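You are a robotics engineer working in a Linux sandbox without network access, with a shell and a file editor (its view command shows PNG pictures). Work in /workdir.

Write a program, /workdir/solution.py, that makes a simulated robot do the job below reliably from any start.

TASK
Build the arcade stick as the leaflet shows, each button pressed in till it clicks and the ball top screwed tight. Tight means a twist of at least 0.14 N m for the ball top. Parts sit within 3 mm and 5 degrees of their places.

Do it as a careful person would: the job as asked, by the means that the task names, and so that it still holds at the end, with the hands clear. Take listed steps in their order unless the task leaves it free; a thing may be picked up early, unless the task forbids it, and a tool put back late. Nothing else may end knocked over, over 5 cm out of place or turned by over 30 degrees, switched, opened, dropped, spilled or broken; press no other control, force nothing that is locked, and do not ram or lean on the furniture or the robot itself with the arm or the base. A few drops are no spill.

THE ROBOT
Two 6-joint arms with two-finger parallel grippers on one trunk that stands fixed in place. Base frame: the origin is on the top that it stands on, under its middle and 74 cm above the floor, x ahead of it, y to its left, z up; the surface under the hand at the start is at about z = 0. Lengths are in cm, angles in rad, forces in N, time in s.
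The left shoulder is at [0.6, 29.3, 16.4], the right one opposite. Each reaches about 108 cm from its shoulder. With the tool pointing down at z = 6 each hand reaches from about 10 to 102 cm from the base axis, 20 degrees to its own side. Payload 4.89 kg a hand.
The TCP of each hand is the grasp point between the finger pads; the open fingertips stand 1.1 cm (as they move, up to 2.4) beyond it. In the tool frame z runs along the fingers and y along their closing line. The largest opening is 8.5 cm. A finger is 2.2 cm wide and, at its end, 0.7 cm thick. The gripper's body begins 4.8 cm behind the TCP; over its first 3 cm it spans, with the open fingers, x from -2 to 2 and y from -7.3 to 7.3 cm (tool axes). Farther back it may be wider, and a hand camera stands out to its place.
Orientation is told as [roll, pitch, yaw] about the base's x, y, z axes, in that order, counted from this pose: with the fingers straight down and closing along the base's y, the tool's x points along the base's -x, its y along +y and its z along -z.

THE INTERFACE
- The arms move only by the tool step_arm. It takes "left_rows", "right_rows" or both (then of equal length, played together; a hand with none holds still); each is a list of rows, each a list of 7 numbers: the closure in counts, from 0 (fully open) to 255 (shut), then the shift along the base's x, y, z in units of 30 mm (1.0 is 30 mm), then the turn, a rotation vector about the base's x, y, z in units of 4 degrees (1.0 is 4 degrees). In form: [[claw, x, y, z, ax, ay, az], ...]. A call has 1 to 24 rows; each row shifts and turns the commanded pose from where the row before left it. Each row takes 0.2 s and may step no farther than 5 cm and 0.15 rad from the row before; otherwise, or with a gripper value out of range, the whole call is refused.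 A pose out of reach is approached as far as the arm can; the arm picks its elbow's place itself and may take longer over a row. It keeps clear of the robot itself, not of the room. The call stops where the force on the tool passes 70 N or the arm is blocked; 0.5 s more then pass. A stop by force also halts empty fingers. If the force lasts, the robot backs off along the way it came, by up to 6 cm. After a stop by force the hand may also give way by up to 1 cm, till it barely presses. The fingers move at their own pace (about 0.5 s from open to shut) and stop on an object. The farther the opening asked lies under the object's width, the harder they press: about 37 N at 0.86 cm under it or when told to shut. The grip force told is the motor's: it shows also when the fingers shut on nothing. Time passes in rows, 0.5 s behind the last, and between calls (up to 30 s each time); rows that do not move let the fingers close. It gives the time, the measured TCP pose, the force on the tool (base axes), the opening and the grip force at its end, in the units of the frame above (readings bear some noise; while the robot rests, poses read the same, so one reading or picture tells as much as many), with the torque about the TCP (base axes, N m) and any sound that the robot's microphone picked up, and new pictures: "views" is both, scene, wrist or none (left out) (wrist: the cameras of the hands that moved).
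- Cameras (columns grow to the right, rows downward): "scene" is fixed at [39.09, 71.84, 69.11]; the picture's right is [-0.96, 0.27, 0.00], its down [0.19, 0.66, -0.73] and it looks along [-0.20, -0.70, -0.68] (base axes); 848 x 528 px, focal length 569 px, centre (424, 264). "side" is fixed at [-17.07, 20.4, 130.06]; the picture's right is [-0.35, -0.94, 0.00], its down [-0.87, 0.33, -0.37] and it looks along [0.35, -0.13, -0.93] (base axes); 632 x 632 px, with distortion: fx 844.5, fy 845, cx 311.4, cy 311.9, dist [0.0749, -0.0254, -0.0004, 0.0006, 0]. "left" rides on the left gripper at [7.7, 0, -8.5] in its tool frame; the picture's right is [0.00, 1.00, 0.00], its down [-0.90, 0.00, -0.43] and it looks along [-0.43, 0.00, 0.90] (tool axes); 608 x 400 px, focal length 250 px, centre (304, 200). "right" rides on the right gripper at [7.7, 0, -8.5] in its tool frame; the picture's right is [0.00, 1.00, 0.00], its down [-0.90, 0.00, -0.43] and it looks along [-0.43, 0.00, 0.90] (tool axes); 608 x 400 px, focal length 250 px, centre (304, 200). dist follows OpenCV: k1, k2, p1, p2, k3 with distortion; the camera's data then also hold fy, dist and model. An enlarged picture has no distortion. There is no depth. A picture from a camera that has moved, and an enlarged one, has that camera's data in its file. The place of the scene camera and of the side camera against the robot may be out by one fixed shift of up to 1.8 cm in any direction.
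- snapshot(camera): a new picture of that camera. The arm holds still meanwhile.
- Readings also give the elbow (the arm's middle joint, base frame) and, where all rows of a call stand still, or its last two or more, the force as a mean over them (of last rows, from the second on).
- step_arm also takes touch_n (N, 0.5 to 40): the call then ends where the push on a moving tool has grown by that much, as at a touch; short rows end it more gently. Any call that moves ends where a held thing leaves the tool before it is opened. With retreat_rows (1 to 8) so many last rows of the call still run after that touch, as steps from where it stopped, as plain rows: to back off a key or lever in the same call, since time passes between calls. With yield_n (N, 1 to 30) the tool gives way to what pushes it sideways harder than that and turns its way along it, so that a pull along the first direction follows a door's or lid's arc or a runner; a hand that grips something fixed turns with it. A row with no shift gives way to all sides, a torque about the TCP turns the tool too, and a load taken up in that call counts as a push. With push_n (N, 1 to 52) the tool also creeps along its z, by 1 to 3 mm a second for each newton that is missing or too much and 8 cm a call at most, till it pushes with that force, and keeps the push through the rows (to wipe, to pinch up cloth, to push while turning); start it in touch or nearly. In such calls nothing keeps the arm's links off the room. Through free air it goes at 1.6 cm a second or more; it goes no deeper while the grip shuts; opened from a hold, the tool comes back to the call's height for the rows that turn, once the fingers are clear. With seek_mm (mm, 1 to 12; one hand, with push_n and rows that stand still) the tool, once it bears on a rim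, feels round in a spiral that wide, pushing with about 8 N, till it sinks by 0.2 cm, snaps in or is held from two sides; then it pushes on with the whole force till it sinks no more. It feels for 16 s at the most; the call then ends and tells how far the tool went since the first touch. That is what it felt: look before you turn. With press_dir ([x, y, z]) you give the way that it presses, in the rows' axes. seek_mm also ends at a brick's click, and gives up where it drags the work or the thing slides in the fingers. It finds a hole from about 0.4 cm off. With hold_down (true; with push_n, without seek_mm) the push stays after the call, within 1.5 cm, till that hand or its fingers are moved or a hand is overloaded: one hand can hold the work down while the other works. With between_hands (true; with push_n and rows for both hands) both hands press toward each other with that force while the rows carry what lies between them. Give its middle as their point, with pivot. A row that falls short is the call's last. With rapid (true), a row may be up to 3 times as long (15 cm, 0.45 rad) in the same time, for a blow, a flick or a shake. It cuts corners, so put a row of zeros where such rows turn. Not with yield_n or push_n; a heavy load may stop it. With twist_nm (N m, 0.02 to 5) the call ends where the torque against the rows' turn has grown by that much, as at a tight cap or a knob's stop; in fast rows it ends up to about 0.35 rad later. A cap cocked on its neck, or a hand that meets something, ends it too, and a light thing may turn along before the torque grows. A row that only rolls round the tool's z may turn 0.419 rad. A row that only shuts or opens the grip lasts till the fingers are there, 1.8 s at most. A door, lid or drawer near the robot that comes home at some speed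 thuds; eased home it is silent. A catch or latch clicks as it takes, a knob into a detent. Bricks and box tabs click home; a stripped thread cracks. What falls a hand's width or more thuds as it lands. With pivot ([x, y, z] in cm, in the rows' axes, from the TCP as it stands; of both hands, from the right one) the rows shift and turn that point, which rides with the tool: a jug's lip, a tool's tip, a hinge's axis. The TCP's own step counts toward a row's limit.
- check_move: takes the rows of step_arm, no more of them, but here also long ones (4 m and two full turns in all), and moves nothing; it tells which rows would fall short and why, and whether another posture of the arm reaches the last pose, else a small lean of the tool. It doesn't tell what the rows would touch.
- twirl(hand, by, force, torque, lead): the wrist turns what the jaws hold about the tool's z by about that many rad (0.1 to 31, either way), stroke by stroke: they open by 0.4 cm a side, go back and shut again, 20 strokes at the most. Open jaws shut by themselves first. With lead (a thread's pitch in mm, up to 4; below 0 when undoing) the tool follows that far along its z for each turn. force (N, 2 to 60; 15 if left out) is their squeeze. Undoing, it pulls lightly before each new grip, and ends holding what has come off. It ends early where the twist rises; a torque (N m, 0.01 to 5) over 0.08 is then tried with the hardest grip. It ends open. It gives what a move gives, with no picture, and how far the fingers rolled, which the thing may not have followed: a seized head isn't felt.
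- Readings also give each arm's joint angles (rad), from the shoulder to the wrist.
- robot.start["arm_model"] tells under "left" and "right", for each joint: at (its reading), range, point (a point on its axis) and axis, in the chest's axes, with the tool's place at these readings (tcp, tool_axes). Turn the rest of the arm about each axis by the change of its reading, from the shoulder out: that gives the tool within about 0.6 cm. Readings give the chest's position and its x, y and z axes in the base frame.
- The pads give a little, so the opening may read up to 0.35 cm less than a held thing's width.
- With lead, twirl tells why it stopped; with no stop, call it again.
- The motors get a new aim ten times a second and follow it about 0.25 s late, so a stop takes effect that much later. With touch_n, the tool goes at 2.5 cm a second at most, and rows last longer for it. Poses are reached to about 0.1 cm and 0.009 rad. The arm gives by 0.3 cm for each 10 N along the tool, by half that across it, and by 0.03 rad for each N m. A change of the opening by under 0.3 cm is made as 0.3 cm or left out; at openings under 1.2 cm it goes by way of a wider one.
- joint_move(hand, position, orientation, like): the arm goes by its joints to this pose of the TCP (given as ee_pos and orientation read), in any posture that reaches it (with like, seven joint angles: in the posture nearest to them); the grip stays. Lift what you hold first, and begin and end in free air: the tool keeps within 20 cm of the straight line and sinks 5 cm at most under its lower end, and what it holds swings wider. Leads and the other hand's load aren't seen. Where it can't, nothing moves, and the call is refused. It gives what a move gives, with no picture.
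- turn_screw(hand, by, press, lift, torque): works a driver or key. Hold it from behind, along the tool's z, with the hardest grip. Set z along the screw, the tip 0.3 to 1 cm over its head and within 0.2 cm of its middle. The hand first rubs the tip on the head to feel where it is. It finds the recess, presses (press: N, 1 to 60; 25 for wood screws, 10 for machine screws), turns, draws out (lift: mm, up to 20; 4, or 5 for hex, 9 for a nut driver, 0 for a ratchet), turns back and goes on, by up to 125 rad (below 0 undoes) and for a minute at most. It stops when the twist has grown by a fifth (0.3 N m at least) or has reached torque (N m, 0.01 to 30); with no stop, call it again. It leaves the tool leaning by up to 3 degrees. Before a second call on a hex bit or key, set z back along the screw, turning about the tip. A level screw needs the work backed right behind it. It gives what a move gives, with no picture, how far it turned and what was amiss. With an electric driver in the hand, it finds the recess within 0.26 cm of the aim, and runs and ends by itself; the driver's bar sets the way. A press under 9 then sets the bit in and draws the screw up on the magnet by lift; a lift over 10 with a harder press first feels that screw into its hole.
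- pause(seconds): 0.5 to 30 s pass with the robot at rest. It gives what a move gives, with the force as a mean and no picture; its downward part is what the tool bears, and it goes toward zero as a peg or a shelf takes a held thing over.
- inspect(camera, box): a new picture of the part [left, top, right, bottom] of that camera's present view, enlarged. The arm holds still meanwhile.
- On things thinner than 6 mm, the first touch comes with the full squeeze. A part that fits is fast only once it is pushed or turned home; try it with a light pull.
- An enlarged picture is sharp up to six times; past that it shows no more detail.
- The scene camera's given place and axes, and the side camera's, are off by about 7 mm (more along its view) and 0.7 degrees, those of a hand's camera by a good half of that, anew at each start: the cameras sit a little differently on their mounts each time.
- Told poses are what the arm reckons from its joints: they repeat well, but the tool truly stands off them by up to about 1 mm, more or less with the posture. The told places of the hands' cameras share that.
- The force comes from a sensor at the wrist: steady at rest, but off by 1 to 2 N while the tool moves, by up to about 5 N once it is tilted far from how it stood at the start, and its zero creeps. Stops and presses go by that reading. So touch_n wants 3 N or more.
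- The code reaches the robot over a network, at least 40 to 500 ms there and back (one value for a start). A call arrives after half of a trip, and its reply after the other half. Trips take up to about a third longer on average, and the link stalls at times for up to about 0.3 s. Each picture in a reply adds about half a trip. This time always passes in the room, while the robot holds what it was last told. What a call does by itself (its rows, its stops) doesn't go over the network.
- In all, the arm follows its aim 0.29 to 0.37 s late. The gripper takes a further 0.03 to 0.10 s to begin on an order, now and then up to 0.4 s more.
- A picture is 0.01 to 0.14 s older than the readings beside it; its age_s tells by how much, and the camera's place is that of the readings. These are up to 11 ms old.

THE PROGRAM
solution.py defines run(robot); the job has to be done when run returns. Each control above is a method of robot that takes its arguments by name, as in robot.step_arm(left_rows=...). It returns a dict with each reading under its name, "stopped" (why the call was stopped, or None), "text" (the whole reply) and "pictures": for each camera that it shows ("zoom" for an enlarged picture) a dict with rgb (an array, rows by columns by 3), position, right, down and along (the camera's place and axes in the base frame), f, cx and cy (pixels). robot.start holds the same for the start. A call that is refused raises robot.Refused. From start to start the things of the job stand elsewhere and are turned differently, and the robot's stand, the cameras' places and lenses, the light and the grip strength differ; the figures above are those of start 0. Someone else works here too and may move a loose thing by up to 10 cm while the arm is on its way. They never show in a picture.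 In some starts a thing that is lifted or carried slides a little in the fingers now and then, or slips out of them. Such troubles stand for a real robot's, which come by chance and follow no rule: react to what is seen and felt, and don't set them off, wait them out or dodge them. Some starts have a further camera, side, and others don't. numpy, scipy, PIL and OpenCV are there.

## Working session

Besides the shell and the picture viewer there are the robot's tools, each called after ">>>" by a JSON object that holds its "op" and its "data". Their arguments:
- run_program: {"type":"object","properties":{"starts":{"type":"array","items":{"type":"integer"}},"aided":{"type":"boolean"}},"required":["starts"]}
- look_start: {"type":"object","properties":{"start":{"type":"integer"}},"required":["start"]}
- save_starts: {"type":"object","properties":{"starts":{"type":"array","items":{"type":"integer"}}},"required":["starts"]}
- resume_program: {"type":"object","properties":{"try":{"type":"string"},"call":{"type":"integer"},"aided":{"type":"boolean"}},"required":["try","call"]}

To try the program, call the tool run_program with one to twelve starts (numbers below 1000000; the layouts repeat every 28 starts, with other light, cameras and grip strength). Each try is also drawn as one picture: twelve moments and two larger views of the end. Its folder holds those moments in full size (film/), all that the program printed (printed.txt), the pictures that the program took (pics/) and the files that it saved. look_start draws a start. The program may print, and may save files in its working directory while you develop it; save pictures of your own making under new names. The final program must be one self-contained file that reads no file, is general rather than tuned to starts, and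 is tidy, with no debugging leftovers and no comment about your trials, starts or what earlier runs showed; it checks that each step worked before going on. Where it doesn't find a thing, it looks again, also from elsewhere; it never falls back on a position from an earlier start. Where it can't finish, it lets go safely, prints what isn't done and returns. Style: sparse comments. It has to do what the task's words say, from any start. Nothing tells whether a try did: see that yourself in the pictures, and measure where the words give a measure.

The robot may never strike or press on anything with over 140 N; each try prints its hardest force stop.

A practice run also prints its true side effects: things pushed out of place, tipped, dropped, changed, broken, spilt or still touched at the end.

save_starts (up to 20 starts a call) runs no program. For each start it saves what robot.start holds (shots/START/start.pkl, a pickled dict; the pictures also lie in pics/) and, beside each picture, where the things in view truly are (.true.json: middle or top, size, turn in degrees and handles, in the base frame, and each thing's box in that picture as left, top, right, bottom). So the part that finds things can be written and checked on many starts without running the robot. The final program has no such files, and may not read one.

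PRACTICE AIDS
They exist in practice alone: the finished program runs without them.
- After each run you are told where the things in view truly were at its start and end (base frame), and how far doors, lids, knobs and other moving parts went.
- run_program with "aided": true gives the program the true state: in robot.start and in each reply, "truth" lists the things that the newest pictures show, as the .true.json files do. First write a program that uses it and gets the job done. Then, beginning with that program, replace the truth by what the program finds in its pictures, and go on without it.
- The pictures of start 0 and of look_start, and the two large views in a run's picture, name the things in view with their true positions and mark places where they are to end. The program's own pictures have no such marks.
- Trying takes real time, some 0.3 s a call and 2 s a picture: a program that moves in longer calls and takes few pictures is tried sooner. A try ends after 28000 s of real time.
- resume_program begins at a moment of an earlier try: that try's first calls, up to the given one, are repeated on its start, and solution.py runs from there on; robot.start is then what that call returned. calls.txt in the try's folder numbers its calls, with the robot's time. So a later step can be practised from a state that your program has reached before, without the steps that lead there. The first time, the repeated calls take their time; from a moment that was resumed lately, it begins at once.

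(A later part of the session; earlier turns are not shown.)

>>> {"op": "run_program", "data": {"starts": [100,101,102,103,104,105,106,107,108,109,115,116]}}

```text
start 100: the program ran to its end; ended at 576 s after 355 calls; force stops 0; side effects: none; picture: runs/030_start100/film.png
truly, at the start (base frame, cm): arcade stick case middle [28.8, 3.5, 4.3], turned 97.0 degrees; shaft sleeve middle [29.7, 38.0, 1.2], turned -169.0 degrees; dust washer middle [25.0, 27.8, 1.7], turned -90.0 degrees; large red button middle [30.6, -24.0, 1.9], turned -90.0 degrees; large yellow button middle [30.6, -29.6, 1.9], turned -90.0 degrees; large green button middle [23.3, -18.0, 1.9], turned 44.0 degrees; large blue button middle [24.8, -29.6, 1.9], turned -90.0 degrees; large orange button middle [24.8, -24.0, 1.9], turned -90.0 degrees; large purple button middle [30.6, -18.4, 1.9], turned -90.0 degrees; small white button middle [31.0, 25.0, 1.9], turned -90.0 degrees; small teal button middle [32.8, 32.4, 1.9], turned 164.0 degrees; ball top middle [25.0, 22.6, 2.3], turned -90.0 degrees; arcade stick leaflet middle [54.3, 11.9, 13.3], turned -86.0 degrees; button tray middle [28.0, -24.0, 1.5], turned -90.0 degrees; game board middle [58.0, 18.0, 58.6], turned -90.0 degrees; lever tray middle [28.0, 28.0, 1.5], turned -90.0 degrees
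truly, at the end (base frame, cm): arcade stick case middle [28.6, 3.3, 4.3], turned 96.0 degrees; shaft sleeve middle [30.0, -4.4, 6.4], turned -159.0 degrees; dust washer middle [30.0, -4.4, 5.3], turned -46.0 degrees; large red button middle [27.7, 4.0, 4.6], turned -62.0 degrees; large yellow button middle [26.2, 7.5, 4.6], turned -91.0 degrees; large green button middle [26.0, 11.2, 4.6], turned 15.0 degrees; large blue button middle [31.6, 4.0, 4.6], turned -60.0 degrees; large orange button middle [30.1, 7.5, 4.6], turned -91.0 degrees; large purple button middle [29.9, 11.2, 4.6], turned -88.0 degrees; small white button middle [23.0, 1.3, 4.6], turned -92.0 degrees; small teal button middle [22.6, 4.7, 4.6], turned 161.0 degrees; ball top middle [30.0, -4.4, 9.3], turned -37.0 degrees; button tray middle [28.0, -24.0, 1.5], turned -90.0 degrees; arcade stick leaflet middle [54.3, 11.9, 13.3], turned -86.0 degrees; lever tray middle [28.0, 28.0, 1.5], turned -90.0 degrees
the large green button is not where it was
all parts are fitted and the ball top is tight

start 101: the program ran to its end; ended at 600 s after 317 calls; force stops 0; side effects: none; picture: runs/030_start101/film.png
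truly, at the start (base frame, cm): arcade stick case middle [23.0, 7.1, 4.3], turned 53.0 degrees; shaft sleeve middle [25.0, 38.2, 1.6], turned -90.0 degrees; dust washer middle [25.0, 32.8, 1.7], turned -90.0 degrees; large red button middle [30.6, -19.0, 1.9], turned -90.0 degrees; large yellow button middle [30.6, -24.6, 1.9], turned -90.0 degrees; large green button middle [24.8, -13.4, 1.9], turned -90.0 degrees; large blue button middle [24.8, -24.6, 1.9], turned -90.0 degrees; large orange button middle [24.8, -19.0, 1.9], turned -90.0 degrees; large purple button middle [30.6, -13.4, 1.9], turned -90.0 degrees; small white button middle [31.0, 30.0, 1.9], turned -90.0 degrees; small teal button middle [32.7, 40.2, 1.9], turned 47.0 degrees; ball top middle [25.0, 27.6, 2.3], turned -90.0 degrees; arcade stick leaflet middle [53.9, 7.2, 13.3], turned -88.0 degrees; button tray middle [28.0, -19.0, 1.5], turned -90.0 degrees; lever tray middle [28.0, 33.0, 1.5], turned -90.0 degrees; game board middle [58.0, 23.0, 58.6], turned -90.0 degrees
truly, at the end (base frame, cm): arcade stick case middle [22.9, 7.0, 4.3], turned 53.0 degrees; shaft sleeve middle [18.6, 0.5, 6.4], turned -90.0 degrees; dust washer middle [18.6, 0.6, 5.3], turned -44.0 degrees; large red button middle [22.8, 8.2, 4.6], turned -56.0 degrees; large yellow button middle [24.0, 11.7, 4.6], turned -89.0 degrees; large green button middle [26.4, 14.6, 4.6], turned -55.0 degrees; large blue button middle [25.6, 5.5, 4.6], turned -56.0 degrees; large orange button middle [26.9, 9.0, 4.6], turned -89.0 degrees; large purple button middle [29.3, 11.9, 4.6], turned -87.0 degrees; small white button middle [17.5, 9.4, 4.6], turned -81.0 degrees; small teal button middle [19.5, 12.1, 4.6], turned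 45.0 degrees; ball top middle [18.7, 0.5, 9.3], turned -72.0 degrees; button tray middle [28.0, -19.0, 1.5], turned -90.0 degrees; arcade stick leaflet middle [53.9, 7.2, 13.3], turned -88.0 degrees; lever tray middle [28.0, 33.0, 1.5], turned -90.0 degrees
all parts are fitted and the ball top is tight

start 102: the program ran to its end; ended at 651 s after 318 calls; force stops 0; side effects: none; picture: runs/030_start102/film.png
truly, at the start (base frame, cm): arcade stick case middle [23.2, 5.7, 4.3], turned 25.0 degrees; shaft sleeve middle [27.2, 40.1, 1.6], turned 99.0 degrees; dust washer middle [25.0, 32.8, 1.7], turned -90.0 degrees; large red button middle [30.6, -19.0, 1.9], turned -90.0 degrees; large yellow button middle [30.6, -24.6, 1.9], turned -90.0 degrees; large green button middle [23.0, -13.0, 1.9], turned 90.0 degrees; large blue button middle [24.8, -24.6, 1.9], turned -90.0 degrees; large orange button middle [24.8, -19.0, 1.9], turned -90.0 degrees; large purple button middle [30.6, -13.4, 1.9], turned -90.0 degrees; small white button middle [31.0, 30.0, 1.9], turned -90.0 degrees; small teal button middle [31.3, 38.0, 1.9], turned -11.0 degrees; ball top middle [25.0, 27.6, 2.3], turned -90.0 degrees; button tray middle [28.0, -19.0, 1.5], turned -90.0 degrees; arcade stick leaflet middle [53.8, 17.8, 13.3], turned -87.0 degrees; orange t-shirt middle [29.8, -43.0, 3.0], its own corners (two of the hem, then the upper outer ends) [[22.1, -41.0, 0.2], [28.8, -45.9, 0.5], [28.6, -51.6, 0.1], [24.3, -34.1, 0.1]], the middle of its top edge [39.6, -45.5, 0.9], 18% lying open; lever tray middle [28.0, 33.0, 1.5], turned -90.0 degrees
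truly, at the end (base frame, cm): arcade stick case middle [23.1, 5.6, 4.3], turned 26.0 degrees; shaft sleeve middle [16.3, 1.7, 6.4], turned 102.0 degrees; dust washer middle [16.3, 1.7, 5.3], turned -44.0 degrees; large red button middle [23.5, 6.6, 4.6], turned -56.0 degrees; large yellow button middle [26.2, 9.3, 4.6], turned -90.0 degrees; large green button middle [29.6, 10.7, 4.6], turned 90.0 degrees; large blue button middle [24.8, 3.0, 4.6], turned -59.0 degrees; large orange button middle [27.5, 5.6, 4.6], turned -90.0 degrees; large purple button middle [31.0, 7.0, 4.6], turned -90.0 degrees; small white button middle [19.3, 10.2, 4.6], turned -88.0 degrees; small teal button middle [22.4, 11.7, 4.6], turned -11.0 degrees; ball top middle [16.3, 1.7, 9.3], turned -38.0 degrees; button tray middle [28.0, -19.0, 1.5], turned -90.0 degrees; lever tray middle [28.0, 33.1, 1.5], turned -90.0 degrees; arcade stick leaflet middle [53.8, 17.8, 13.3], turned -87.0 degrees
all parts are fitted and the ball top is tight

start 103: the program ran to its end; ended at 619 s after 319 calls; force stops 0; side effects: none; picture: runs/030_start103/film.png
truly, at the start (base frame, cm): arcade stick case middle [24.0, 4.4, 4.3], turned 13.0 degrees; shaft sleeve middle [26.2, 40.5, 1.6], turned 16.0 degrees; dust washer middle [25.7, 32.6, 1.7], turned -80.0 degrees; large red button middle [30.6, -19.0, 1.9], turned -90.0 degrees; large yellow button middle [30.6, -24.6, 1.9], turned -90.0 degrees; large green button middle [23.3, -13.0, 1.9], turned 89.0 degrees; large blue button middle [24.8, -24.6, 1.9], turned -90.0 degrees; large orange button middle [24.8, -19.0, 1.9], turned -90.0 degrees; large purple button middle [30.6, -13.4, 1.9], turned -90.0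 degrees; small white button middle [32.1, 30.9, 1.9], turned -80.0 degrees; small teal button middle [31.5, 39.7, 1.9], turned 71.0 degrees; ball top middle [26.7, 27.5, 2.3], turned -80.0 degrees; button tray middle [28.0, -19.0, 1.5], turned -90.0 degrees; arcade stick leaflet middle [52.6, 3.6, 13.3], turned -82.0 degrees; lever tray middle [28.6, 33.3, 1.5], turned -80.0 degrees; orange t-shirt middle [29.8, -43.0, 3.0], its own corners (two of the hem, then the upper outer ends) [[22.1, -41.0, 0.2], [28.8, -45.9, 0.5], [28.6, -51.6, 0.1], [24.3, -34.1, 0.1]], the middle of its top edge [39.6, -45.5, 0.9], 18% lying open
truly, at the end (base frame, cm): arcade stick case middle [23.9, 4.3, 4.3], turned 13.0 degrees; shaft sleeve middle [16.5, 1.9, 6.4], turned 24.0 degrees; dust washer middle [16.4, 1.9, 5.3], turned -45.0 degrees; large red button middle [24.5, 5.3, 4.6], turned -56.0 degrees; large yellow button middle [27.7, 7.3, 4.6], turned -100.0 degrees; large green button middle [31.4, 8.0, 4.6], turned 91.0 degrees; large blue button middle [25.0, 1.4, 4.6], turned -55.0 degrees; large orange button middle [28.2, 3.4, 4.6], turned -89.0 degrees; large purple button middle [31.9, 4.1, 4.6], turned -91.0 degrees; small white button middle [21.2, 9.7, 4.6], turned -80.0 degrees; small teal button middle [24.5, 10.5, 4.6], turned 75.0 degrees; ball top middle [16.5, 2.0, 9.3], turned -34.0 degrees; button tray middle [28.0, -19.0, 1.5], turned -90.0 degrees; arcade stick leaflet middle [52.6, 3.6, 13.3], turned -82.0 degrees; lever tray middle [28.6, 33.3, 1.5], turned -80.0 degrees
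all parts are fitted and the ball top is tight

start 104: the program ran to its end; ended at 656 s after 338 calls; force stops 0; side effects: none; picture: runs/030_start104/film.png
truly, at the start (base frame, cm): arcade stick case middle [25.8, 5.9, 4.3], turned 163.0 degrees; shaft sleeve middle [21.9, 39.4, 1.6], turned -157.0 degrees; dust washer middle [25.0, 32.8, 1.7], turned -90.0 degrees; large red button middle [30.6, -19.0, 1.9], turned -90.0 degrees; large yellow button middle [30.6, -24.6, 1.9], turned -90.0 degrees; large green button middle [24.8, -13.4, 1.9], turned -90.0 degrees; large blue button middle [24.8, -24.6, 1.9], turned -90.0 degrees; large orange button middle [24.8, -19.0, 1.9], turned -90.0 degrees; large purple button middle [30.6, -13.4, 1.9], turned -90.0 degrees; small white button middle [31.0, 30.0, 1.9], turned -90.0 degrees; small teal button middle [32.1, 39.4, 1.9], turned -139.0 degrees; ball top middle [25.0, 27.6, 2.3], turned -90.0 degrees; arcade stick leaflet middle [54.3, 7.3, 13.3], turned -83.0 degrees; button tray middle [28.0, -19.0, 1.5], turned -90.0 degrees; game board middle [58.0, 23.0, 58.6], turned -90.0 degrees; lever tray middle [28.0, 33.0, 1.5], turned -90.0 degrees
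truly, at the end (base frame, cm): arcade stick case middle [24.2, 12.3, 4.3], turned 162.0 degrees; shaft sleeve middle [31.8, 10.4, 6.4], turned 167.0 degrees; dust washer middle [31.7, 10.4, 5.3], turned -45.0 degrees; large red button middle [23.2, 11.8, 4.6], turned -61.0 degrees; large yellow button middle [19.4, 11.8, 4.6], turned -87.0 degrees; large green button middle [15.9, 13.1, 4.6], turned -42.0 degrees; large blue button middle [24.8, 15.4, 4.6], turned -57.0 degrees; large orange button middle [21.0, 15.4, 4.6], turned -86.0 degrees; large purple button middle [17.5, 16.7, 4.6], turned -88.0 degrees; small white button middle [23.7, 6.3, 4.6], turned -90.0 degrees; small teal button middle [20.5, 7.4, 4.6], turned -129.0 degrees; ball top middle [31.8, 10.4, 9.3], turned -38.0 degrees; arcade stick leaflet middle [54.3, 7.3, 13.3], turned -83.0 degrees; lever tray middle [28.0, 33.0, 1.5], turned -90.0 degrees; button tray middle [28.0, -19.0, 1.5], turned -90.0 degrees; game board middle [58.0, 23.0, 58.6], turned -90.0 degrees
all parts are fitted and the ball top is tight

start 105: the program ran to its end; ended at 572 s after 369 calls; force stops 0; side effects: none; picture: runs/030_start105/film.png
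truly, at the start (base frame, cm): arcade stick case middle [23.7, -3.3, 4.3], turned 163.0 degrees; shaft sleeve middle [28.9, 32.7, 1.2], turned 0.0 degrees; dust washer middle [25.0, 22.8, 1.7], turned -90.0 degrees; large red button middle [30.6, -29.0, 1.9], turned -90.0 degrees; large yellow button middle [30.6, -34.6, 1.9], turned -90.0 degrees; large green button middle [24.8, -23.4, 1.9], turned -90.0 degrees; large blue button middle [24.8, -34.6, 1.9], turned -90.0 degrees; large orange button middle [23.9, -29.1, 1.9], turned 52.0 degrees; large purple button middle [30.6, -23.4, 1.9], turned -90.0 degrees; small white button middle [31.0, 20.0, 1.9], turned -90.0 degrees; small teal button middle [32.6, 28.2, 1.9], turned -4.0 degrees; ball top middle [25.0, 17.6, 2.3], turned -90.0 degrees; button tray middle [28.0, -29.0, 1.5], turned -90.0 degrees; game board middle [58.0, 13.0, 58.6], turned -90.0 degrees; burnt processor middle [58.0, 15.0, 57.1], turned -90.0 degrees; heat sink middle [58.0, 15.0, 58.5], turned -90.0 degrees
truly, at the end (base frame, cm): arcade stick case middle [23.7, -3.4, 4.3], turned 162.0 degrees; shaft sleeve middle [31.3, -5.1, 6.4], turned -1.0 degrees; dust washer middle [31.3, -5.1, 5.3], turned -45.0 degrees; large red button middle [22.7, -3.9, 4.6], turned -56.0 degrees; large yellow button middle [18.9, -4.0, 4.6], turned -90.0 degrees; large green button middle [15.4, -2.7, 4.6], turned -108.0 degrees; large blue button middle [24.2, -0.3, 4.6], turned -151.0 degrees; large orange button middle [20.4, -0.4, 4.6], turned 91.0 degrees; large purple button middle [17.0, 0.9, 4.6], turned -91.0 degrees; small white button middle [23.3, -9.3, 4.6], turned -83.0 degrees; small teal button middle [20.0, -8.3, 4.6], turned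 -2.0 degrees; ball top middle [31.3, -5.2, 9.3], turned -41.0 degrees; arcade stick leaflet middle [54.2, -7.7, 13.3], turned -100.0 degrees; button tray middle [28.0, -29.0, 1.5], turned -90.0 degrees; lever tray middle [28.0, 23.0, 1.5], turned -90.0 degrees; game board middle [58.0, 13.0, 58.6], turned -90.0 degrees
all parts are fitted and the ball top is tight

start 106: the program ran to its end; ended at 551 s after 330 calls; force stops 0; side effects: none; picture: runs/030_start106/film.png
truly, at the start (base frame, cm): arcade stick case middle [25.1, 8.3, 4.3], turned -97.0 degrees; shaft sleeve middle [23.3, 39.7, 1.6], turned 138.0 degrees; dust washer middle [25.0, 32.8, 1.7], turned -90.0 degrees; large red button middle [30.6, -19.0, 1.9], turned -90.0 degrees; large yellow button middle [30.6, -24.6, 1.9], turned -90.0 degrees; large green button middle [24.8, -13.4, 1.9], turned -90.0 degrees; large blue button middle [24.8, -24.6, 1.9], turned -90.0 degrees; large orange button middle [23.7, -19.8, 1.9], turned -179.0 degrees; large purple button middle [30.6, -13.4, 1.9], turned -90.0 degrees; small white button middle [31.0, 30.0, 1.9], turned -90.0 degrees; small teal button middle [30.4, 40.0, 1.9], turned -161.0 degrees; ball top middle [25.0, 27.6, 2.3], turned -90.0 degrees; arcade stick leaflet middle [52.7, -3.1, 13.3], turned -93.0 degrees; button tray middle [28.0, -19.0, 1.5], turned -90.0 degrees; lever tray middle [28.0, 33.0, 1.5], turned -90.0 degrees; orange t-shirt middle [29.8, -43.0, 3.0], its own corners (two of the hem, then the upper outer ends) [[22.1, -41.0, 0.2], [28.8, -45.9, 0.5], [28.6, -51.6, 0.1], [24.3, -34.1, 0.1]], the middle of its top edge [39.6, -45.5, 0.9], 18% lying open
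truly, at the end (base frame, cm): arcade stick case middle [16.4, 6.2, 4.3], turned -97.0 degrees; shaft sleeve middle [16.8, 14.0, 6.4], turned 114.0 degrees; dust washer middle [16.8, 14.1, 5.3], turned -44.0 degrees; large red button middle [17.1, 5.3, 4.6], turned -55.0 degrees; large yellow button middle [17.8, 1.6, 4.6], turned -89.0 degrees; large green button middle [17.1, -2.1, 4.6], turned -93.0 degrees; large blue button middle [13.2, 6.2, 4.6], turned -52.0 degrees; large orange button middle [14.0, 2.5, 4.6], turned -180.0 degrees; large purple button middle [13.3, -1.2, 4.6], turned -90.0 degrees; small white button middle [22.3, 6.8, 4.6], turned -91.0 degrees; small teal button middle [21.9, 3.5, 4.6], turned -164.0 degrees; ball top middle [16.8, 14.0, 9.4], turned -97.0 degrees; lever tray middle [28.0, 33.0, 1.5], turned -90.0 degrees; arcade stick leaflet middle [52.7, -3.1, 13.3], turned -93.0 degrees; button tray middle [28.0, -19.0, 1.5], turned -90.0 degrees
all parts are fitted and the ball top is tight

start 107: the program ran to its end; ended at 632 s after 318 calls; force stops 0; side effects: none; picture: runs/030_start107/film.png
truly, at the start (base frame, cm): arcade stick case middle [22.9, 7.1, 4.3], turned -47.0 degrees; shaft sleeve middle [25.9, 38.3, 1.6], turned -88.0 degrees; dust washer middle [26.1, 32.9, 1.7], turned -88.0 degrees; large red button middle [30.6, -19.0, 1.9], turned -90.0 degrees; large yellow button middle [30.6, -24.6, 1.9], turned -90.0 degrees; large green button middle [24.8, -13.4, 1.9], turned -90.0 degrees; large blue button middle [24.8, -24.6, 1.9], turned -90.0 degrees; large orange button middle [23.3, -19.6, 1.9], turned -69.0 degrees; large purple button middle [30.6, -13.4, 1.9], turned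 -90.0 degrees; small white button middle [32.2, 30.3, 1.9], turned -88.0 degrees; small teal button middle [32.6, 38.5, 1.9], turned 88.0 degrees; ball top middle [26.3, 27.7, 2.3], turned -88.0 degrees; arcade stick leaflet middle [50.0, 12.1, 13.3], turned -89.0 degrees; button tray middle [28.0, -19.0, 1.5], turned -90.0 degrees; game board middle [58.0, 23.0, 58.6], turned -90.0 degrees; lever tray middle [29.1, 33.2, 1.5], turned -88.0 degrees
truly, at the end (base frame, cm): arcade stick case middle [22.8, 7.1, 4.3], turned -46.0 degrees; shaft sleeve middle [17.0, 12.3, 6.4], turned -87.0 degrees; dust washer middle [16.9, 12.4, 5.3], turned -42.0 degrees; large red button middle [23.9, 7.1, 4.6], turned -54.0 degrees; large yellow button middle [27.3, 5.3, 4.6], turned -91.0 degrees; large green button middle [29.7, 2.5, 4.6], turned -92.0 degrees; large blue button middle [20.8, 4.7, 4.6], turned -67.0 degrees; large orange button middle [24.2, 2.9, 4.6], turned -67.0 degrees; large purple button middle [26.6, 0.1, 4.6], turned -89.0 degrees; small white button middle [26.0, 12.1, 4.6], turned -92.0 degrees; small teal button middle [28.4, 9.7, 4.6], turned 89.0 degrees; ball top middle [17.0, 12.3, 9.3], turned -36.0 degrees; lever tray middle [29.1, 33.2, 1.5], turned -88.0 degrees; arcade stick leaflet middle [50.0, 12.1, 13.3], turned -89.0 degrees; button tray middle [28.0, -19.0, 1.5], turned -90.0 degrees
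all parts are fitted and the ball top is tight

start 108: the program ran to its end; ended at 555 s after 395 calls; force stops 0; side effects: none; picture: runs/030_start108/film.png
truly, at the start (base frame, cm): arcade stick case middle [30.9, -8.9, 4.3], turned -96.0 degrees; shaft sleeve middle [25.5, 23.5, 1.6], turned -170.0 degrees; dust washer middle [25.0, 16.6, 1.7], turned -83.0 degrees; large red button middle [30.6, -34.0, 1.9], turned -90.0 degrees; large yellow button middle [30.6, -39.6, 1.9], turned -90.0 degrees; large green button middle [24.8, -28.4, 1.9], turned -90.0 degrees; large blue button middle [24.8, -39.6, 1.9], turned -90.0 degrees; large orange button middle [24.8, -34.0, 1.9], turned -90.0 degrees; large purple button middle [30.6, -28.4, 1.9], turned -90.0 degrees; small white button middle [31.3, 14.5, 1.9], turned -83.0 degrees; small teal button middle [30.6, 20.4, 1.9], turned -83.0 degrees; ball top middle [25.6, 11.4, 2.3], turned -83.0 degrees; orange t-shirt middle [29.9, -58.0, 3.0], its own corners (two of the hem, then the upper outer ends) [[22.1, -55.9, 0.2], [28.8, -60.9, 0.5], [28.6, -66.5, 0.1], [24.3, -49.1, 0.1]], the middle of its top edge [39.6, -60.5, 0.9], 18% lying open; button tray middle [28.0, -34.0, 1.5], turned -90.0 degrees; arcade stick leaflet middle [54.1, -12.3, 13.3], turned -87.0 degrees; lever tray middle [27.9, 17.1, 1.5], turned -83.0 degrees
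truly, at the end (base frame, cm): arcade stick case middle [21.2, -7.9, 4.3], turned -96.0 degrees; shaft sleeve middle [21.3, -0.1, 6.4], turned -167.0 degrees; dust washer middle [21.4, -0.1, 5.3], turned -49.0 degrees; large red button middle [21.9, -8.7, 4.6], turned -52.0 degrees; large yellow button middle [22.7, -12.5, 4.6], turned -90.0 degrees; large green button middle [22.1, -16.1, 4.6], turned -144.0 degrees; large blue button middle [18.0, -7.9, 4.6], turned -135.0 degrees; large orange button middle [18.8, -11.6, 4.6], turned -90.0 degrees; large purple button middle [18.3, -15.3, 4.6], turned -93.0 degrees; small white button middle [27.1, -7.1, 4.6], turned -86.0 degrees; small teal button middle [26.7, -10.5, 4.6], turned -80.0 degrees; ball top middle [21.4, 0.0, 9.3], turned -33.0 degrees; lever tray middle [27.9, 17.1, 1.5], turned -83.0 degrees; arcade stick leaflet middle [54.1, -12.3, 13.3], turned -87.0 degrees; button tray middle [28.0, -34.0, 1.5], turned -90.0 degrees
all parts are fitted and the ball top is tight

start 109: the program ran to its end; ended at 558 s after 372 calls; force stops 0; side effects: none; picture: runs/030_start109/film.png
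truly, at the start (base frame, cm): arcade stick case middle [25.4, 5.3, 4.3], turned -95.0 degrees; shaft sleeve middle [22.5, 43.0, 1.2], turned -64.0 degrees; dust washer middle [26.0, 32.0, 1.7], turned -88.0 degrees; large red button middle [30.6, -19.0, 1.9], turned -90.0 degrees; large yellow button middle [30.6, -24.6, 1.9], turned -90.0 degrees; large green button middle [24.8, -13.4, 1.9], turned -90.0 degrees; large blue button middle [24.8, -24.6, 1.9], turned -90.0 degrees; large orange button middle [24.8, -19.0, 1.9], turned -90.0 degrees; large purple button middle [30.6, -13.4, 1.9], turned -90.0 degrees; small white button middle [32.1, 29.4, 1.9], turned -88.0 degrees; small teal button middle [32.6, 39.5, 1.9], turned 54.0 degrees; ball top middle [26.2, 26.8, 2.3], turned -88.0 degrees; arcade stick leaflet middle [49.6, 12.0, 13.3], turned -91.0 degrees; button tray middle [28.0, -19.0, 1.5], turned -90.0 degrees; lever tray middle [28.9, 32.3, 1.5], turned -88.0 degrees; orange t-shirt middle [29.8, -43.0, 3.0], its own corners (two of the hem, then the upper outer ends) [[22.1, -41.0, 0.2], [28.8, -45.9, 0.5], [28.6, -51.6, 0.1], [24.3, -34.1, 0.1]], the middle of its top edge [39.6, -45.5, 0.9], 18% lying open
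truly, at the end (base frame, cm): arcade stick case middle [25.3, 5.3, 4.3], turned -95.0 degrees; shaft sleeve middle [25.4, 13.2, 6.4], turned -68.0 degrees; dust washer middle [25.3, 13.2, 5.3], turned -42.0 degrees; large red button middle [26.1, 4.5, 4.6], turned -124.0 degrees; large yellow button middle [27.0, 0.8, 4.6], turned -90.0 degrees; large green button middle [26.5, -2.9, 4.6], turned -121.0 degrees; large blue button middle [22.2, 5.2, 4.6], turned -55.0 degrees; large orange button middle [23.1, 1.5, 4.6], turned -90.0 degrees; large purple button middle [22.6, -2.2, 4.6], turned -90.0 degrees; small white button middle [31.2, 6.2, 4.6], turned -90.0 degrees; small teal button middle [30.9, 2.9, 4.6], turned 57.0 degrees; ball top middle [25.4, 13.1, 9.3], turned -35.0 degrees; arcade stick leaflet middle [49.6, 12.0, 13.3], turned -91.0 degrees; lever tray middle [28.9, 32.3, 1.5], turned -88.0 degrees; button tray middle [28.0, -19.0, 1.5], turned -90.0 degrees
the small teal button is not where it was
all parts are fitted and the ball top is tight

start 115: the program ran to its end; ended at 718 s after 358 calls; force stops 0; side effects: none; picture: runs/030_start115/film.png
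truly, at the start (base frame, cm): arcade stick case middle [23.3, 3.6, 4.3], turned 175.0 degrees; shaft sleeve middle [29.2, 38.4, 1.6], turned -7.0 degrees; dust washer middle [26.0, 31.2, 1.7], turned -92.0 degrees; large red button middle [30.6, -19.0, 1.9], turned -90.0 degrees; large yellow button middle [30.6, -24.6, 1.9], turned -90.0 degrees; large green button middle [24.8, -13.4, 1.9], turned -90.0 degrees; large blue button middle [24.8, -24.6, 1.9], turned -90.0 degrees; large orange button middle [24.8, -19.0, 1.9], turned -90.0 degrees; large purple button middle [31.7, -13.7, 1.9], turned -123.0 degrees; small white button middle [31.9, 28.2, 1.9], turned -92.0 degrees; small teal button middle [32.1, 34.2, 1.9], turned -92.0 degrees; ball top middle [25.8, 26.0, 2.3], turned -92.0 degrees; button tray middle [28.0, -19.0, 1.5], turned -90.0 degrees; arcade stick leaflet middle [54.3, 1.3, 13.3], turned -106.0 degrees; orange t-shirt middle [29.8, -43.0, 3.0], its own corners (two of the hem, then the upper outer ends) [[22.1, -41.0, 0.2], [28.8, -45.9, 0.5], [28.6, -51.6, 0.1], [24.3, -34.1, 0.1]], the middle of its top edge [39.6, -45.5, 0.9], 18% lying open; game board middle [58.0, 23.0, 58.6], turned -90.0 degrees
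truly, at the end (base frame, cm): arcade stick case middle [23.3, 3.5, 4.3], turned 174.0 degrees; shaft sleeve middle [31.1, 3.3, 6.4], turned -34.0 degrees; dust washer middle [31.1, 3.3, 5.3], turned -92.0 degrees; large red button middle [22.4, 2.8, 4.6], turned -124.0 degrees; large yellow button middle [18.7, 1.9, 4.6], turned -95.0 degrees; large green button middle [15.1, 2.5, 4.6], turned -57.0 degrees; large blue button middle [23.2, 6.6, 4.6], turned -51.0 degrees; large orange button middle [19.5, 5.8, 4.6], turned -91.0 degrees; large purple button middle [15.9, 6.3, 4.6], turned -118.0 degrees; small white button middle [24.1, -2.4, 4.6], turned -93.0 degrees; small teal button middle [20.8, -2.1, 4.6], turned -92.0 degrees; ball top middle [31.1, 3.3, 9.3], turned -43.0 degrees; arcade stick leaflet middle [54.3, 1.3, 13.3], turned -106.0 degrees; button tray middle [28.0, -19.0, 1.5], turned -90.0 degrees; lever tray middle [29.0, 31.3, 1.5], turned -92.0 degrees
the large purple button is not where it was
all parts are fitted and the ball top is tight

start 116: the program ran to its end; ended at 637 s after 321 calls; force stops 0; side effects: none; picture: runs/030_start116/film.png
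truly, at the start (base frame, cm): arcade stick case middle [26.8, 8.1, 4.3], turned -86.0 degrees; shaft sleeve middle [26.5, 39.4, 1.6], turned -100.0 degrees; dust washer middle [25.6, 34.1, 1.7], turned -100.0 degrees; large red button middle [31.2, -18.8, 1.9], turned -86.0 degrees; large yellow button middle [31.7, -24.4, 1.9], turned -86.0 degrees; large green button middle [25.0, -13.7, 1.9], turned -86.0 degrees; large blue button middle [25.9, -24.8, 1.9], turned -86.0 degrees; large orange button middle [23.6, -18.9, 1.9], turned 37.0 degrees; large purple button middle [30.8, -13.2, 1.9], turned -86.0 degrees; small white button middle [31.0, 30.3, 1.9], turned -100.0 degrees; small teal button middle [32.0, 36.2, 1.9], turned -100.0 degrees; ball top middle [24.7, 29.0, 2.3], turned -100.0 degrees; game board middle [58.0, 23.0, 58.6], turned -90.0 degrees; arcade stick leaflet middle [52.8, 1.4, 13.3], turned -78.0 degrees; button tray middle [28.7, -19.0, 1.5], turned -86.0 degrees; lever tray middle [28.5, 33.8, 1.5], turned -100.0 degrees
truly, at the end (base frame, cm): arcade stick case middle [26.7, 8.1, 4.3], turned -86.0 degrees; shaft sleeve middle [25.5, 15.8, 6.4], turned -103.0 degrees; dust washer middle [25.6, 15.8, 5.3], turned -123.0 degrees; large red button middle [27.6, 7.4, 4.6], turned -49.0 degrees; large yellow button middle [29.1, 3.9, 4.6], turned -85.0 degrees; large green button middle [29.1, 0.2, 4.6], turned -113.0 degrees; large blue button middle [23.7, 7.5, 4.6], turned -89.0 degrees; large orange button middle [25.1, 4.0, 4.6], turned 38.0 degrees; large purple button middle [25.2, 0.3, 4.6], turned -86.0 degrees; small white button middle [32.4, 10.0, 4.6], turned -101.0 degrees; small teal button middle [32.7, 6.6, 4.6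], turned -100.0 degrees; ball top middle [25.5, 15.9, 9.3], turned 128.0 degrees; lever tray middle [28.6, 33.8, 1.5], turned -100.0 degrees; arcade stick leaflet middle [52.8, 1.4, 13.3], turned -78.0 degrees; button tray middle [28.6, -19.0, 1.5], turned -86.0 degrees
all parts are fitted and the ball top is tight
```

```bash
cd /workdir && tail -22 runs/030_start106/calls.txt | cut -c1-260; echo; tail -16 runs/030_start107/calls.txt | cut -c1-200; ls runs/030_start106 runs/030_start106/film; ls runs/030_start106/pics | tail -4
```

```text
309 366.9 s step_arm
310 369.7 s step_arm
311 371.2 s step_arm
312 372.9 s step_arm
313 373.1 s check_move
314 374.6 s step_arm
315 374.8 s inspect
316 375.1 s inspect
317 376.2 s step_arm
318 377.1 s step_arm
319 378.9 s step_arm
320 442.6 s twirl
321 506.3 s twirl
322 542.3 s twirl
323 544.1 s step_arm
324 545.0 s step_arm
325 546.0 s step_arm
326 547.1 s step_arm
327 548.2 s step_arm
328 548.4 s inspect
329 548.7 s inspect
330 550.8 s step_arm

303 428.8 s step_arm
304 429.1 s inspect
305 429.6 s inspect
306 430.9 s step_arm
307 432.1 s step_arm
308 434.1 s step_arm
309 499.5 s twirl
310 563.5 s twirl
311 622.9 s twirl
312 624.9 s step_arm
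313 626.1 s step_arm
314 627.4 s step_arm
315 629.0 s step_arm
316 629.3 s inspect
317 629.8 s inspect
318 632.2 s step_arm
runs/030_start106:
calls.txt
film
film.png
pics
printed.txt
solution.py

runs/030_start106/film:
00_0s.png
01_25s.png
02_48s.png
03_75s.png
04_99s.png
05_128s.png
06_154s.png
07_190s.png
08_237s.png
09_296s.png
10_370s.png
11_551s.png
370_zoom.json
370_zoom.png
371_zoom.json
371_zoom.png
```

View /workdir/runs/030_start106/film.png

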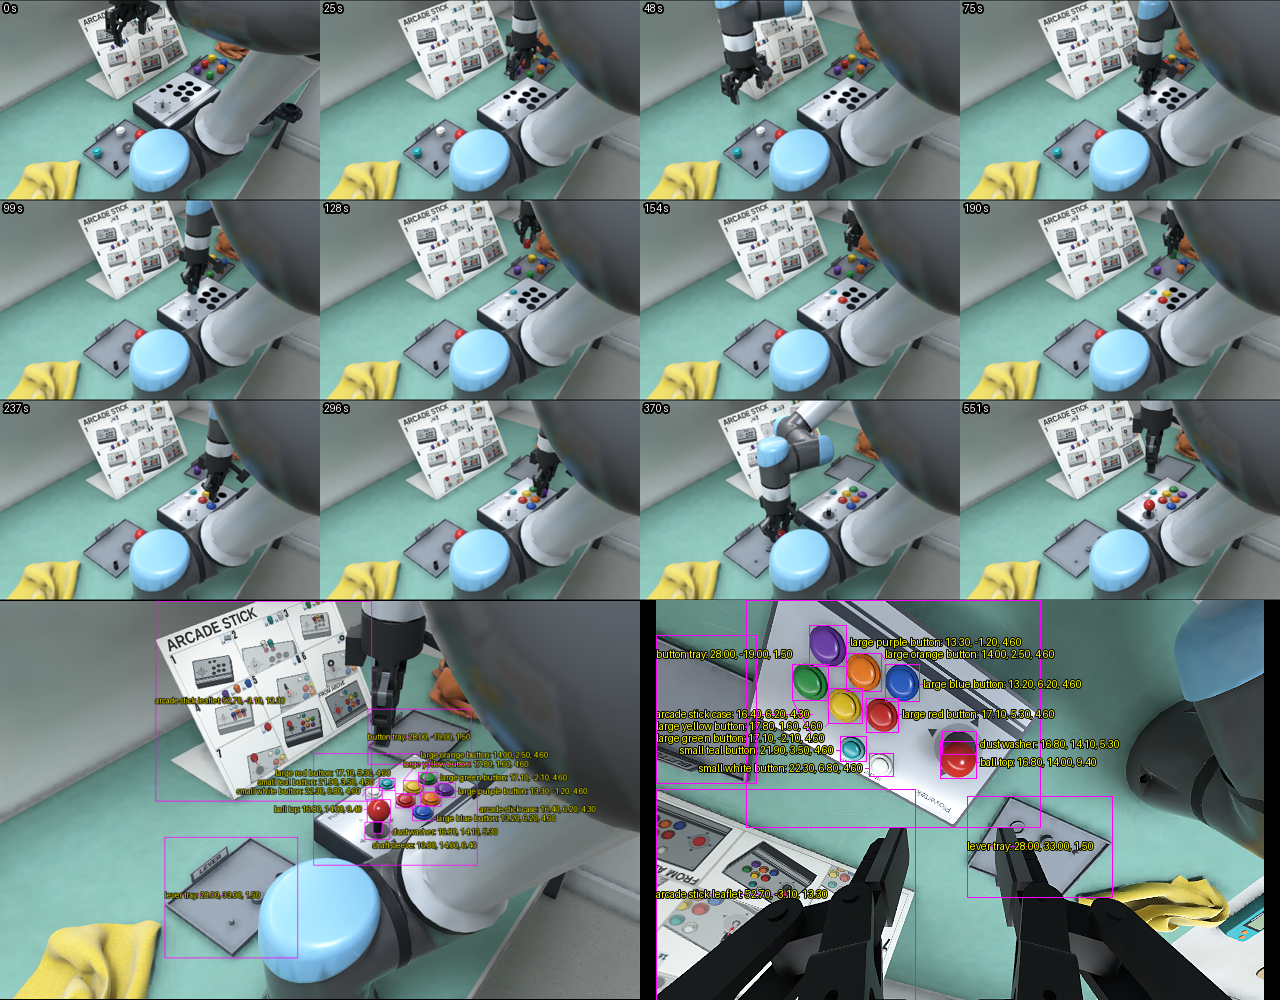

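```bash
cd /workdir && cat > dev/probe.py <<'EOF'
import numpy as np
def ball(r):
    for t in r.get("truth") or []:
        if t["name"] in ("ball top",): return "ball", t["centre"], t["yaw"], t["foot_top_z"], t["tilt"]
def show(tag, r):
    extra=[l[:200] for l in r["text"].split("\n") if not l.startswith(("stops so far","left_","right_","chest","t:","left joints","right joints","head pan"))]
    print(tag, r["right_ee_pos"], "yaw", r["right_orientation"], "F", r["right_force"], "T", r["right_torque"], "w", r["right_width"], "j6", r.get("right_joint angles"), extra)
def run(robot):
    show("start", robot.start)
    print(ball(robot.snapshot(camera="right")))
    show("grip", robot.step_arm(right_rows=[[255,0,0,0,0,0,0]]))
    for i in range(8):
        r=robot.step_arm(right_rows=[[255,0,0,0,0,0,-1.0]])
        show("turn%d"%i, r)
        print(ball(robot.snapshot(camera="right")))
        if r["right_torque"][2]>0.5: break
    show("open", robot.step_arm(right_rows=[[110,0,0,0,0,0,0]]))
    for i in range(2):
        show("twirl", robot.twirl(hand="right", by=31, force=15, torque=0.3, lead=1.0))
        print(ball(robot.snapshot(camera="right")))
EOF
cp dev/probe.py solution.py
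```

```text
(no output)
```

>>> {"op": "resume_program", "data": {"try": "runs/030_start106", "call": 322, "aided": true}}

```text
start 106: the program ran to its end; ended at 574 s after 13 calls; force stops 0; side effects: none; picture: runs/031_start106/film.png
truly, at the start (base frame, cm): arcade stick case middle [25.1, 8.3, 4.3], turned -97.0 degrees; shaft sleeve middle [23.3, 39.7, 1.6], turned 138.0 degrees; dust washer middle [25.0, 32.8, 1.7], turned -90.0 degrees; large red button middle [30.6, -19.0, 1.9], turned -90.0 degrees; large yellow button middle [30.6, -24.6, 1.9], turned -90.0 degrees; large green button middle [24.8, -13.4, 1.9], turned -90.0 degrees; large blue button middle [24.8, -24.6, 1.9], turned -90.0 degrees; large orange button middle [23.7, -19.8, 1.9], turned -179.0 degrees; large purple button middle [30.6, -13.4, 1.9], turned -90.0 degrees; small white button middle [31.0, 30.0, 1.9], turned -90.0 degrees; small teal button middle [30.4, 40.0, 1.9], turned -161.0 degrees; ball top middle [25.0, 27.6, 2.3], turned -90.0 degrees; arcade stick leaflet middle [52.7, -3.1, 13.3], turned -93.0 degrees; button tray middle [28.0, -19.0, 1.5], turned -90.0 degrees; lever tray middle [28.0, 33.0, 1.5], turned -90.0 degrees; orange t-shirt middle [29.8, -43.0, 3.0], its own corners (two of the hem, then the upper outer ends) [[22.1, -41.0, 0.2], [28.8, -45.9, 0.5], [28.6, -51.6, 0.1], [24.3, -34.1, 0.1]], the middle of its top edge [39.6, -45.5, 0.9], 18% lying open
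truly, at the end (base frame, cm): arcade stick case middle [16.4, 6.2, 4.3], turned -97.0 degrees; shaft sleeve middle [16.8, 14.0, 6.4], turned 114.0 degrees; dust washer middle [16.8, 14.1, 5.3], turned -44.0 degrees; large red button middle [17.1, 5.3, 4.6], turned -55.0 degrees; large yellow button middle [17.8, 1.6, 4.6], turned -89.0 degrees; large green button middle [17.1, -2.1, 4.6], turned -93.0 degrees; large blue button middle [13.2, 6.2, 4.6], turned -52.0 degrees; large orange button middle [14.0, 2.5, 4.6], turned -180.0 degrees; large purple button middle [13.3, -1.2, 4.6], turned -90.0 degrees; small white button middle [22.3, 6.8, 4.6], turned -91.0 degrees; small teal button middle [21.9, 3.5, 4.6], turned -164.0 degrees; ball top middle [16.8, 14.0, 9.4], turned -93.0 degrees; lever tray middle [28.0, 33.0, 1.5], turned -90.0 degrees; button tray middle [28.0, -19.0, 1.5], turned -90.0 degrees; arcade stick leaflet middle [52.7, -3.1, 13.3], turned -93.0 degrees
start [16.73, 14.05, 11.01] yaw [-0.014, -0.012, 0.585] F [0.4, -0.4, 0.2] T [0.04, 0.04, 0.0] w 5.04 j6 [1.152, 0.307, 0.0, 1.85, 2.159, 1.588, 0.569] ['fingers rolled: 5.114', 'strokes: 4', 'stopped: the twist at the wrist rose to the torque asked for']
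('ball', [16.8, 14.0, 9.4], -93.0, [7.7, 11.0], 0)
grip [16.73, 14.04, 11.04] yaw [-0.014, -0.012, 0.585] F [0.4, -0.1, -0.2] T [0.02, 0.01, 0.01] w 3.44 j6 [1.152, 0.307, 0.0, 1.848, 2.159, 1.588, 0.569] []
turn0 [16.73, 14.05, 11.04] yaw [-0.014, -0.013, 0.51] F [0.4, -1.0, -0.1] T [0.14, 0.05, 0.03] w 3.44 j6 [1.152, 0.309, 0.0, 1.848, 2.157, 1.59, 0.642] []
('ball', [16.8, 14.0, 9.4], -97.0, [7.7, 11.0], 0)
turn1 [16.69, 14.03, 11.04] yaw [-0.014, -0.011, 0.456] F [-1.3, -1.5, 1.0] T [0.09, 0.07, 0.34] w 3.4 j6 [1.152, 0.307, 0.0, 1.847, 2.154, 1.588, 0.698] []
('ball', [16.8, 14.0, 9.4], -98.0, [7.7, 11.0], 0)
turn2 [16.68, 14.03, 11.04] yaw [-0.012, -0.009, 0.389] F [-0.3, -1.4, -0.3] T [0.14, 0.09, 0.56] w 3.36 j6 [1.152, 0.309, 0.0, 1.847, 2.152, 1.587, 0.764] []
('ball', [16.8, 14.0, 9.4], -98.0, [7.7, 11.0], 0)
open [16.77, 14.09, 11.03] yaw [-0.012, -0.009, 0.371] F [0.1, -0.6, -0.6] T [0.09, 0.0, 0.0] w 4.81 j6 [1.152, 0.311, 0.0, 1.845, 2.152, 1.587, 0.78] []
twirl [16.76, 14.06, 11.05] yaw [-0.012, -0.014, 0.278] F [0.4, -0.4, -0.3] T [0.06, 0.04, 0.0] w 4.96 j6 [1.152, 0.309, 0.0, 1.847, 2.154, 1.588, 0.874] ['fingers rolled: 0.105', 'strokes: 2', 'stopped: the twist at the wrist rose to the torque asked for']
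('ball', [16.8, 14.0, 9.4], -94.0, [7.7, 11.0], 0)
twirl [16.76, 14.07, 11.08] yaw [-0.011, -0.018, 0.044] F [0.7, -0.3, -0.1] T [0.04, 0.11, 0.01] w 5.04 j6 [1.154, 0.309, 0.0, 1.845, 2.152, 1.59, 1.11] ['fingers rolled: 0.122', 'strokes: 2', 'stopped: the twist at the wrist rose to the torque asked for']
('ball', [16.8, 14.0, 9.4], -93.0, [7.7, 11.0], 0)
```

```bash
cd /workdir && cat > dev/probe.py <<'EOF'
import numpy as np
def ball(robot):
    for t in robot.snapshot(camera="right").get("truth") or []:
        if t["name"] in ("ball top",): return t["centre"][2], t["yaw"], t["foot_top_z"]
def show(tag, robot, r):
    extra=[l[:100] for l in r["text"].split("\n") if not l.startswith(("stops so far","left_","right_","chest","t:","left joints","right joints","head pan"))]
    print(tag, "z", r["right_ee_pos"][2], "yaw %.1f" % np.degrees(r["right_orientation"][2]), "Fz", r["right_force"][2], "Tz", r["right_torque"][2], "w", r["right_width"], extra or "", ball(robot))
def run(robot):
    show("start", robot, robot.start)
    show("grip", robot, robot.step_arm(right_rows=[[255,0,0,0,0,0,0]]))
    for i in range(12):
        show("back%d"%i, robot, robot.step_arm(right_rows=[[255,0,0,0,0,0,0.25]]))
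    for i in range(16):
        r=robot.step_arm(right_rows=[[255,0,0,0,0,0,-0.25]])
        show("fwd%d"%i, robot, r)
        if r["right_torque"][2]>0.3: break
EOF
cp dev/probe.py solution.py
```

```text
(no output)
```

>>> {"op": "resume_program", "data": {"try": "runs/030_start106", "call": 326, "aided": true}}

```text
start 106: the program ran to its end; ended at 578 s after 53 calls; force stops 0; side effects: stick ball is still touched; picture: runs/032_start106/film.png
truly, at the start (base frame, cm): arcade stick case middle [25.1, 8.3, 4.3], turned -97.0 degrees; shaft sleeve middle [23.3, 39.7, 1.6], turned 138.0 degrees; dust washer middle [25.0, 32.8, 1.7], turned -90.0 degrees; large red button middle [30.6, -19.0, 1.9], turned -90.0 degrees; large yellow button middle [30.6, -24.6, 1.9], turned -90.0 degrees; large green button middle [24.8, -13.4, 1.9], turned -90.0 degrees; large blue button middle [24.8, -24.6, 1.9], turned -90.0 degrees; large orange button middle [23.7, -19.8, 1.9], turned -179.0 degrees; large purple button middle [30.6, -13.4, 1.9], turned -90.0 degrees; small white button middle [31.0, 30.0, 1.9], turned -90.0 degrees; small teal button middle [30.4, 40.0, 1.9], turned -161.0 degrees; ball top middle [25.0, 27.6, 2.3], turned -90.0 degrees; arcade stick leaflet middle [52.7, -3.1, 13.3], turned -93.0 degrees; button tray middle [28.0, -19.0, 1.5], turned -90.0 degrees; lever tray middle [28.0, 33.0, 1.5], turned -90.0 degrees; orange t-shirt middle [29.8, -43.0, 3.0], its own corners (two of the hem, then the upper outer ends) [[22.1, -41.0, 0.2], [28.8, -45.9, 0.5], [28.6, -51.6, 0.1], [24.3, -34.1, 0.1]], the middle of its top edge [39.6, -45.5, 0.9], 18% lying open
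truly, at the end (base frame, cm): arcade stick case middle [16.4, 6.2, 4.3], turned -97.0 degrees; shaft sleeve middle [16.8, 14.0, 6.4], turned 114.0 degrees; dust washer middle [16.8, 14.1, 5.3], turned -44.0 degrees; large red button middle [17.1, 5.3, 4.6], turned -55.0 degrees; large yellow button middle [17.8, 1.6, 4.6], turned -89.0 degrees; large green button middle [17.1, -2.1, 4.6], turned -93.0 degrees; large blue button middle [13.2, 6.2, 4.6], turned -52.0 degrees; large orange button middle [14.0, 2.5, 4.6], turned -180.0 degrees; large purple button middle [13.3, -1.2, 4.6], turned -90.0 degrees; small white button middle [22.3, 6.8, 4.6], turned -91.0 degrees; small teal button middle [21.9, 3.5, 4.6], turned -164.0 degrees; ball top middle [16.8, 14.0, 9.4], turned -97.0 degrees; lever tray middle [28.0, 33.0, 1.5], turned -90.0 degrees; button tray middle [28.0, -19.0, 1.5], turned -90.0 degrees; arcade stick leaflet middle [52.7, -3.1, 13.3], turned -93.0 degrees
start z 11.03 yaw 25.3 Fz -0.5 Tz 0.0 w 4.24  (9.4, -97.0, [7.7, 11.0])
grip z 11.05 yaw 25.3 Fz 0.1 Tz 0.0 w 3.4  (9.4, -97.0, [7.7, 11.0])
back0 z 11.05 yaw 26.0 Fz -0.1 Tz -0.03 w 3.4  (9.4, -96.0, [7.7, 11.0])
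back1 z 11.05 yaw 26.9 Fz 0.4 Tz -0.03 w 3.4  (9.4, -96.0, [7.7, 11.0])
back2 z 11.05 yaw 28.2 Fz 0.8 Tz -0.03 w 3.4  (9.4, -95.0, [7.7, 11.0])
back3 z 11.05 yaw 29.2 Fz 0.1 Tz -0.02 w 3.4  (9.4, -94.0, [7.7, 11.0])
back4 z 11.05 yaw 30.2 Fz 0.0 Tz -0.02 w 3.4  (9.4, -93.0, [7.7, 11.0])
back5 z 11.05 yaw 31.2 Fz 0.2 Tz -0.02 w 3.4  (9.4, -92.0, [7.7, 11.0])
back6 z 11.05 yaw 32.2 Fz -0.1 Tz -0.03 w 3.4  (9.4, -91.0, [7.7, 11.0])
back7 z 11.05 yaw 33.1 Fz -0.1 Tz -0.04 w 3.4  (9.4, -90.0, [7.7, 11.0])
back8 z 11.06 yaw 34.1 Fz -0.1 Tz -0.03 w 3.4  (9.4, -89.0, [7.7, 11.0])
back9 z 11.06 yaw 35.1 Fz -0.3 Tz -0.03 w 3.4  (9.4, -88.0, [7.7, 11.0])
back10 z 11.06 yaw 36.2 Fz -0.2 Tz -0.03 w 3.4  (9.4, -87.0, [7.7, 11.0])
back11 z 11.06 yaw 37.1 Fz 0.1 Tz -0.02 w 3.4  (9.4, -86.0, [7.7, 11.0])
fwd0 z 11.06 yaw 36.2 Fz -0.4 Tz 0.03 w 3.4  (9.4, -87.0, [7.7, 11.0])
fwd1 z 11.06 yaw 35.2 Fz 0.0 Tz 0.02 w 3.4  (9.4, -88.0, [7.7, 11.0])
fwd2 z 11.05 yaw 34.3 Fz -0.3 Tz 0.03 w 3.4  (9.4, -88.0, [7.7, 11.0])
fwd3 z 11.05 yaw 33.2 Fz -0.3 Tz 0.02 w 3.4  (9.4, -89.0, [7.7, 11.0])
fwd4 z 11.05 yaw 32.3 Fz -0.3 Tz 0.02 w 3.4  (9.4, -90.0, [7.7, 11.0])
fwd5 z 11.05 yaw 31.3 Fz 0.1 Tz 0.01 w 3.4  (9.4, -91.0, [7.7, 11.0])
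fwd6 z 11.05 yaw 30.3 Fz 0.3 Tz 0.02 w 3.4  (9.4, -92.0, [7.7, 11.0])
fwd7 z 11.05 yaw 29.3 Fz 0.0 Tz 0.02 w 3.4  (9.4, -93.0, [7.7, 11.0])
fwd8 z 11.05 yaw 28.4 Fz -0.2 Tz 0.03 w 3.4  (9.4, -94.0, [7.7, 11.0])
fwd9 z 11.05 yaw 27.4 Fz 0.4 Tz 0.02 w 3.4  (9.4, -95.0, [7.7, 11.0])
fwd10 z 11.05 yaw 26.4 Fz 0.4 Tz 0.01 w 3.4  (9.4, -96.0, [7.7, 11.0])
fwd11 z 11.05 yaw 25.5 Fz -0.2 Tz 0.03 w 3.4  (9.4, -97.0, [7.7, 11.0])
fwd12 z 11.05 yaw 25.2 Fz -0.6 Tz 0.38 w 3.4  (9.4, -97.0, [7.7, 11.0])
```

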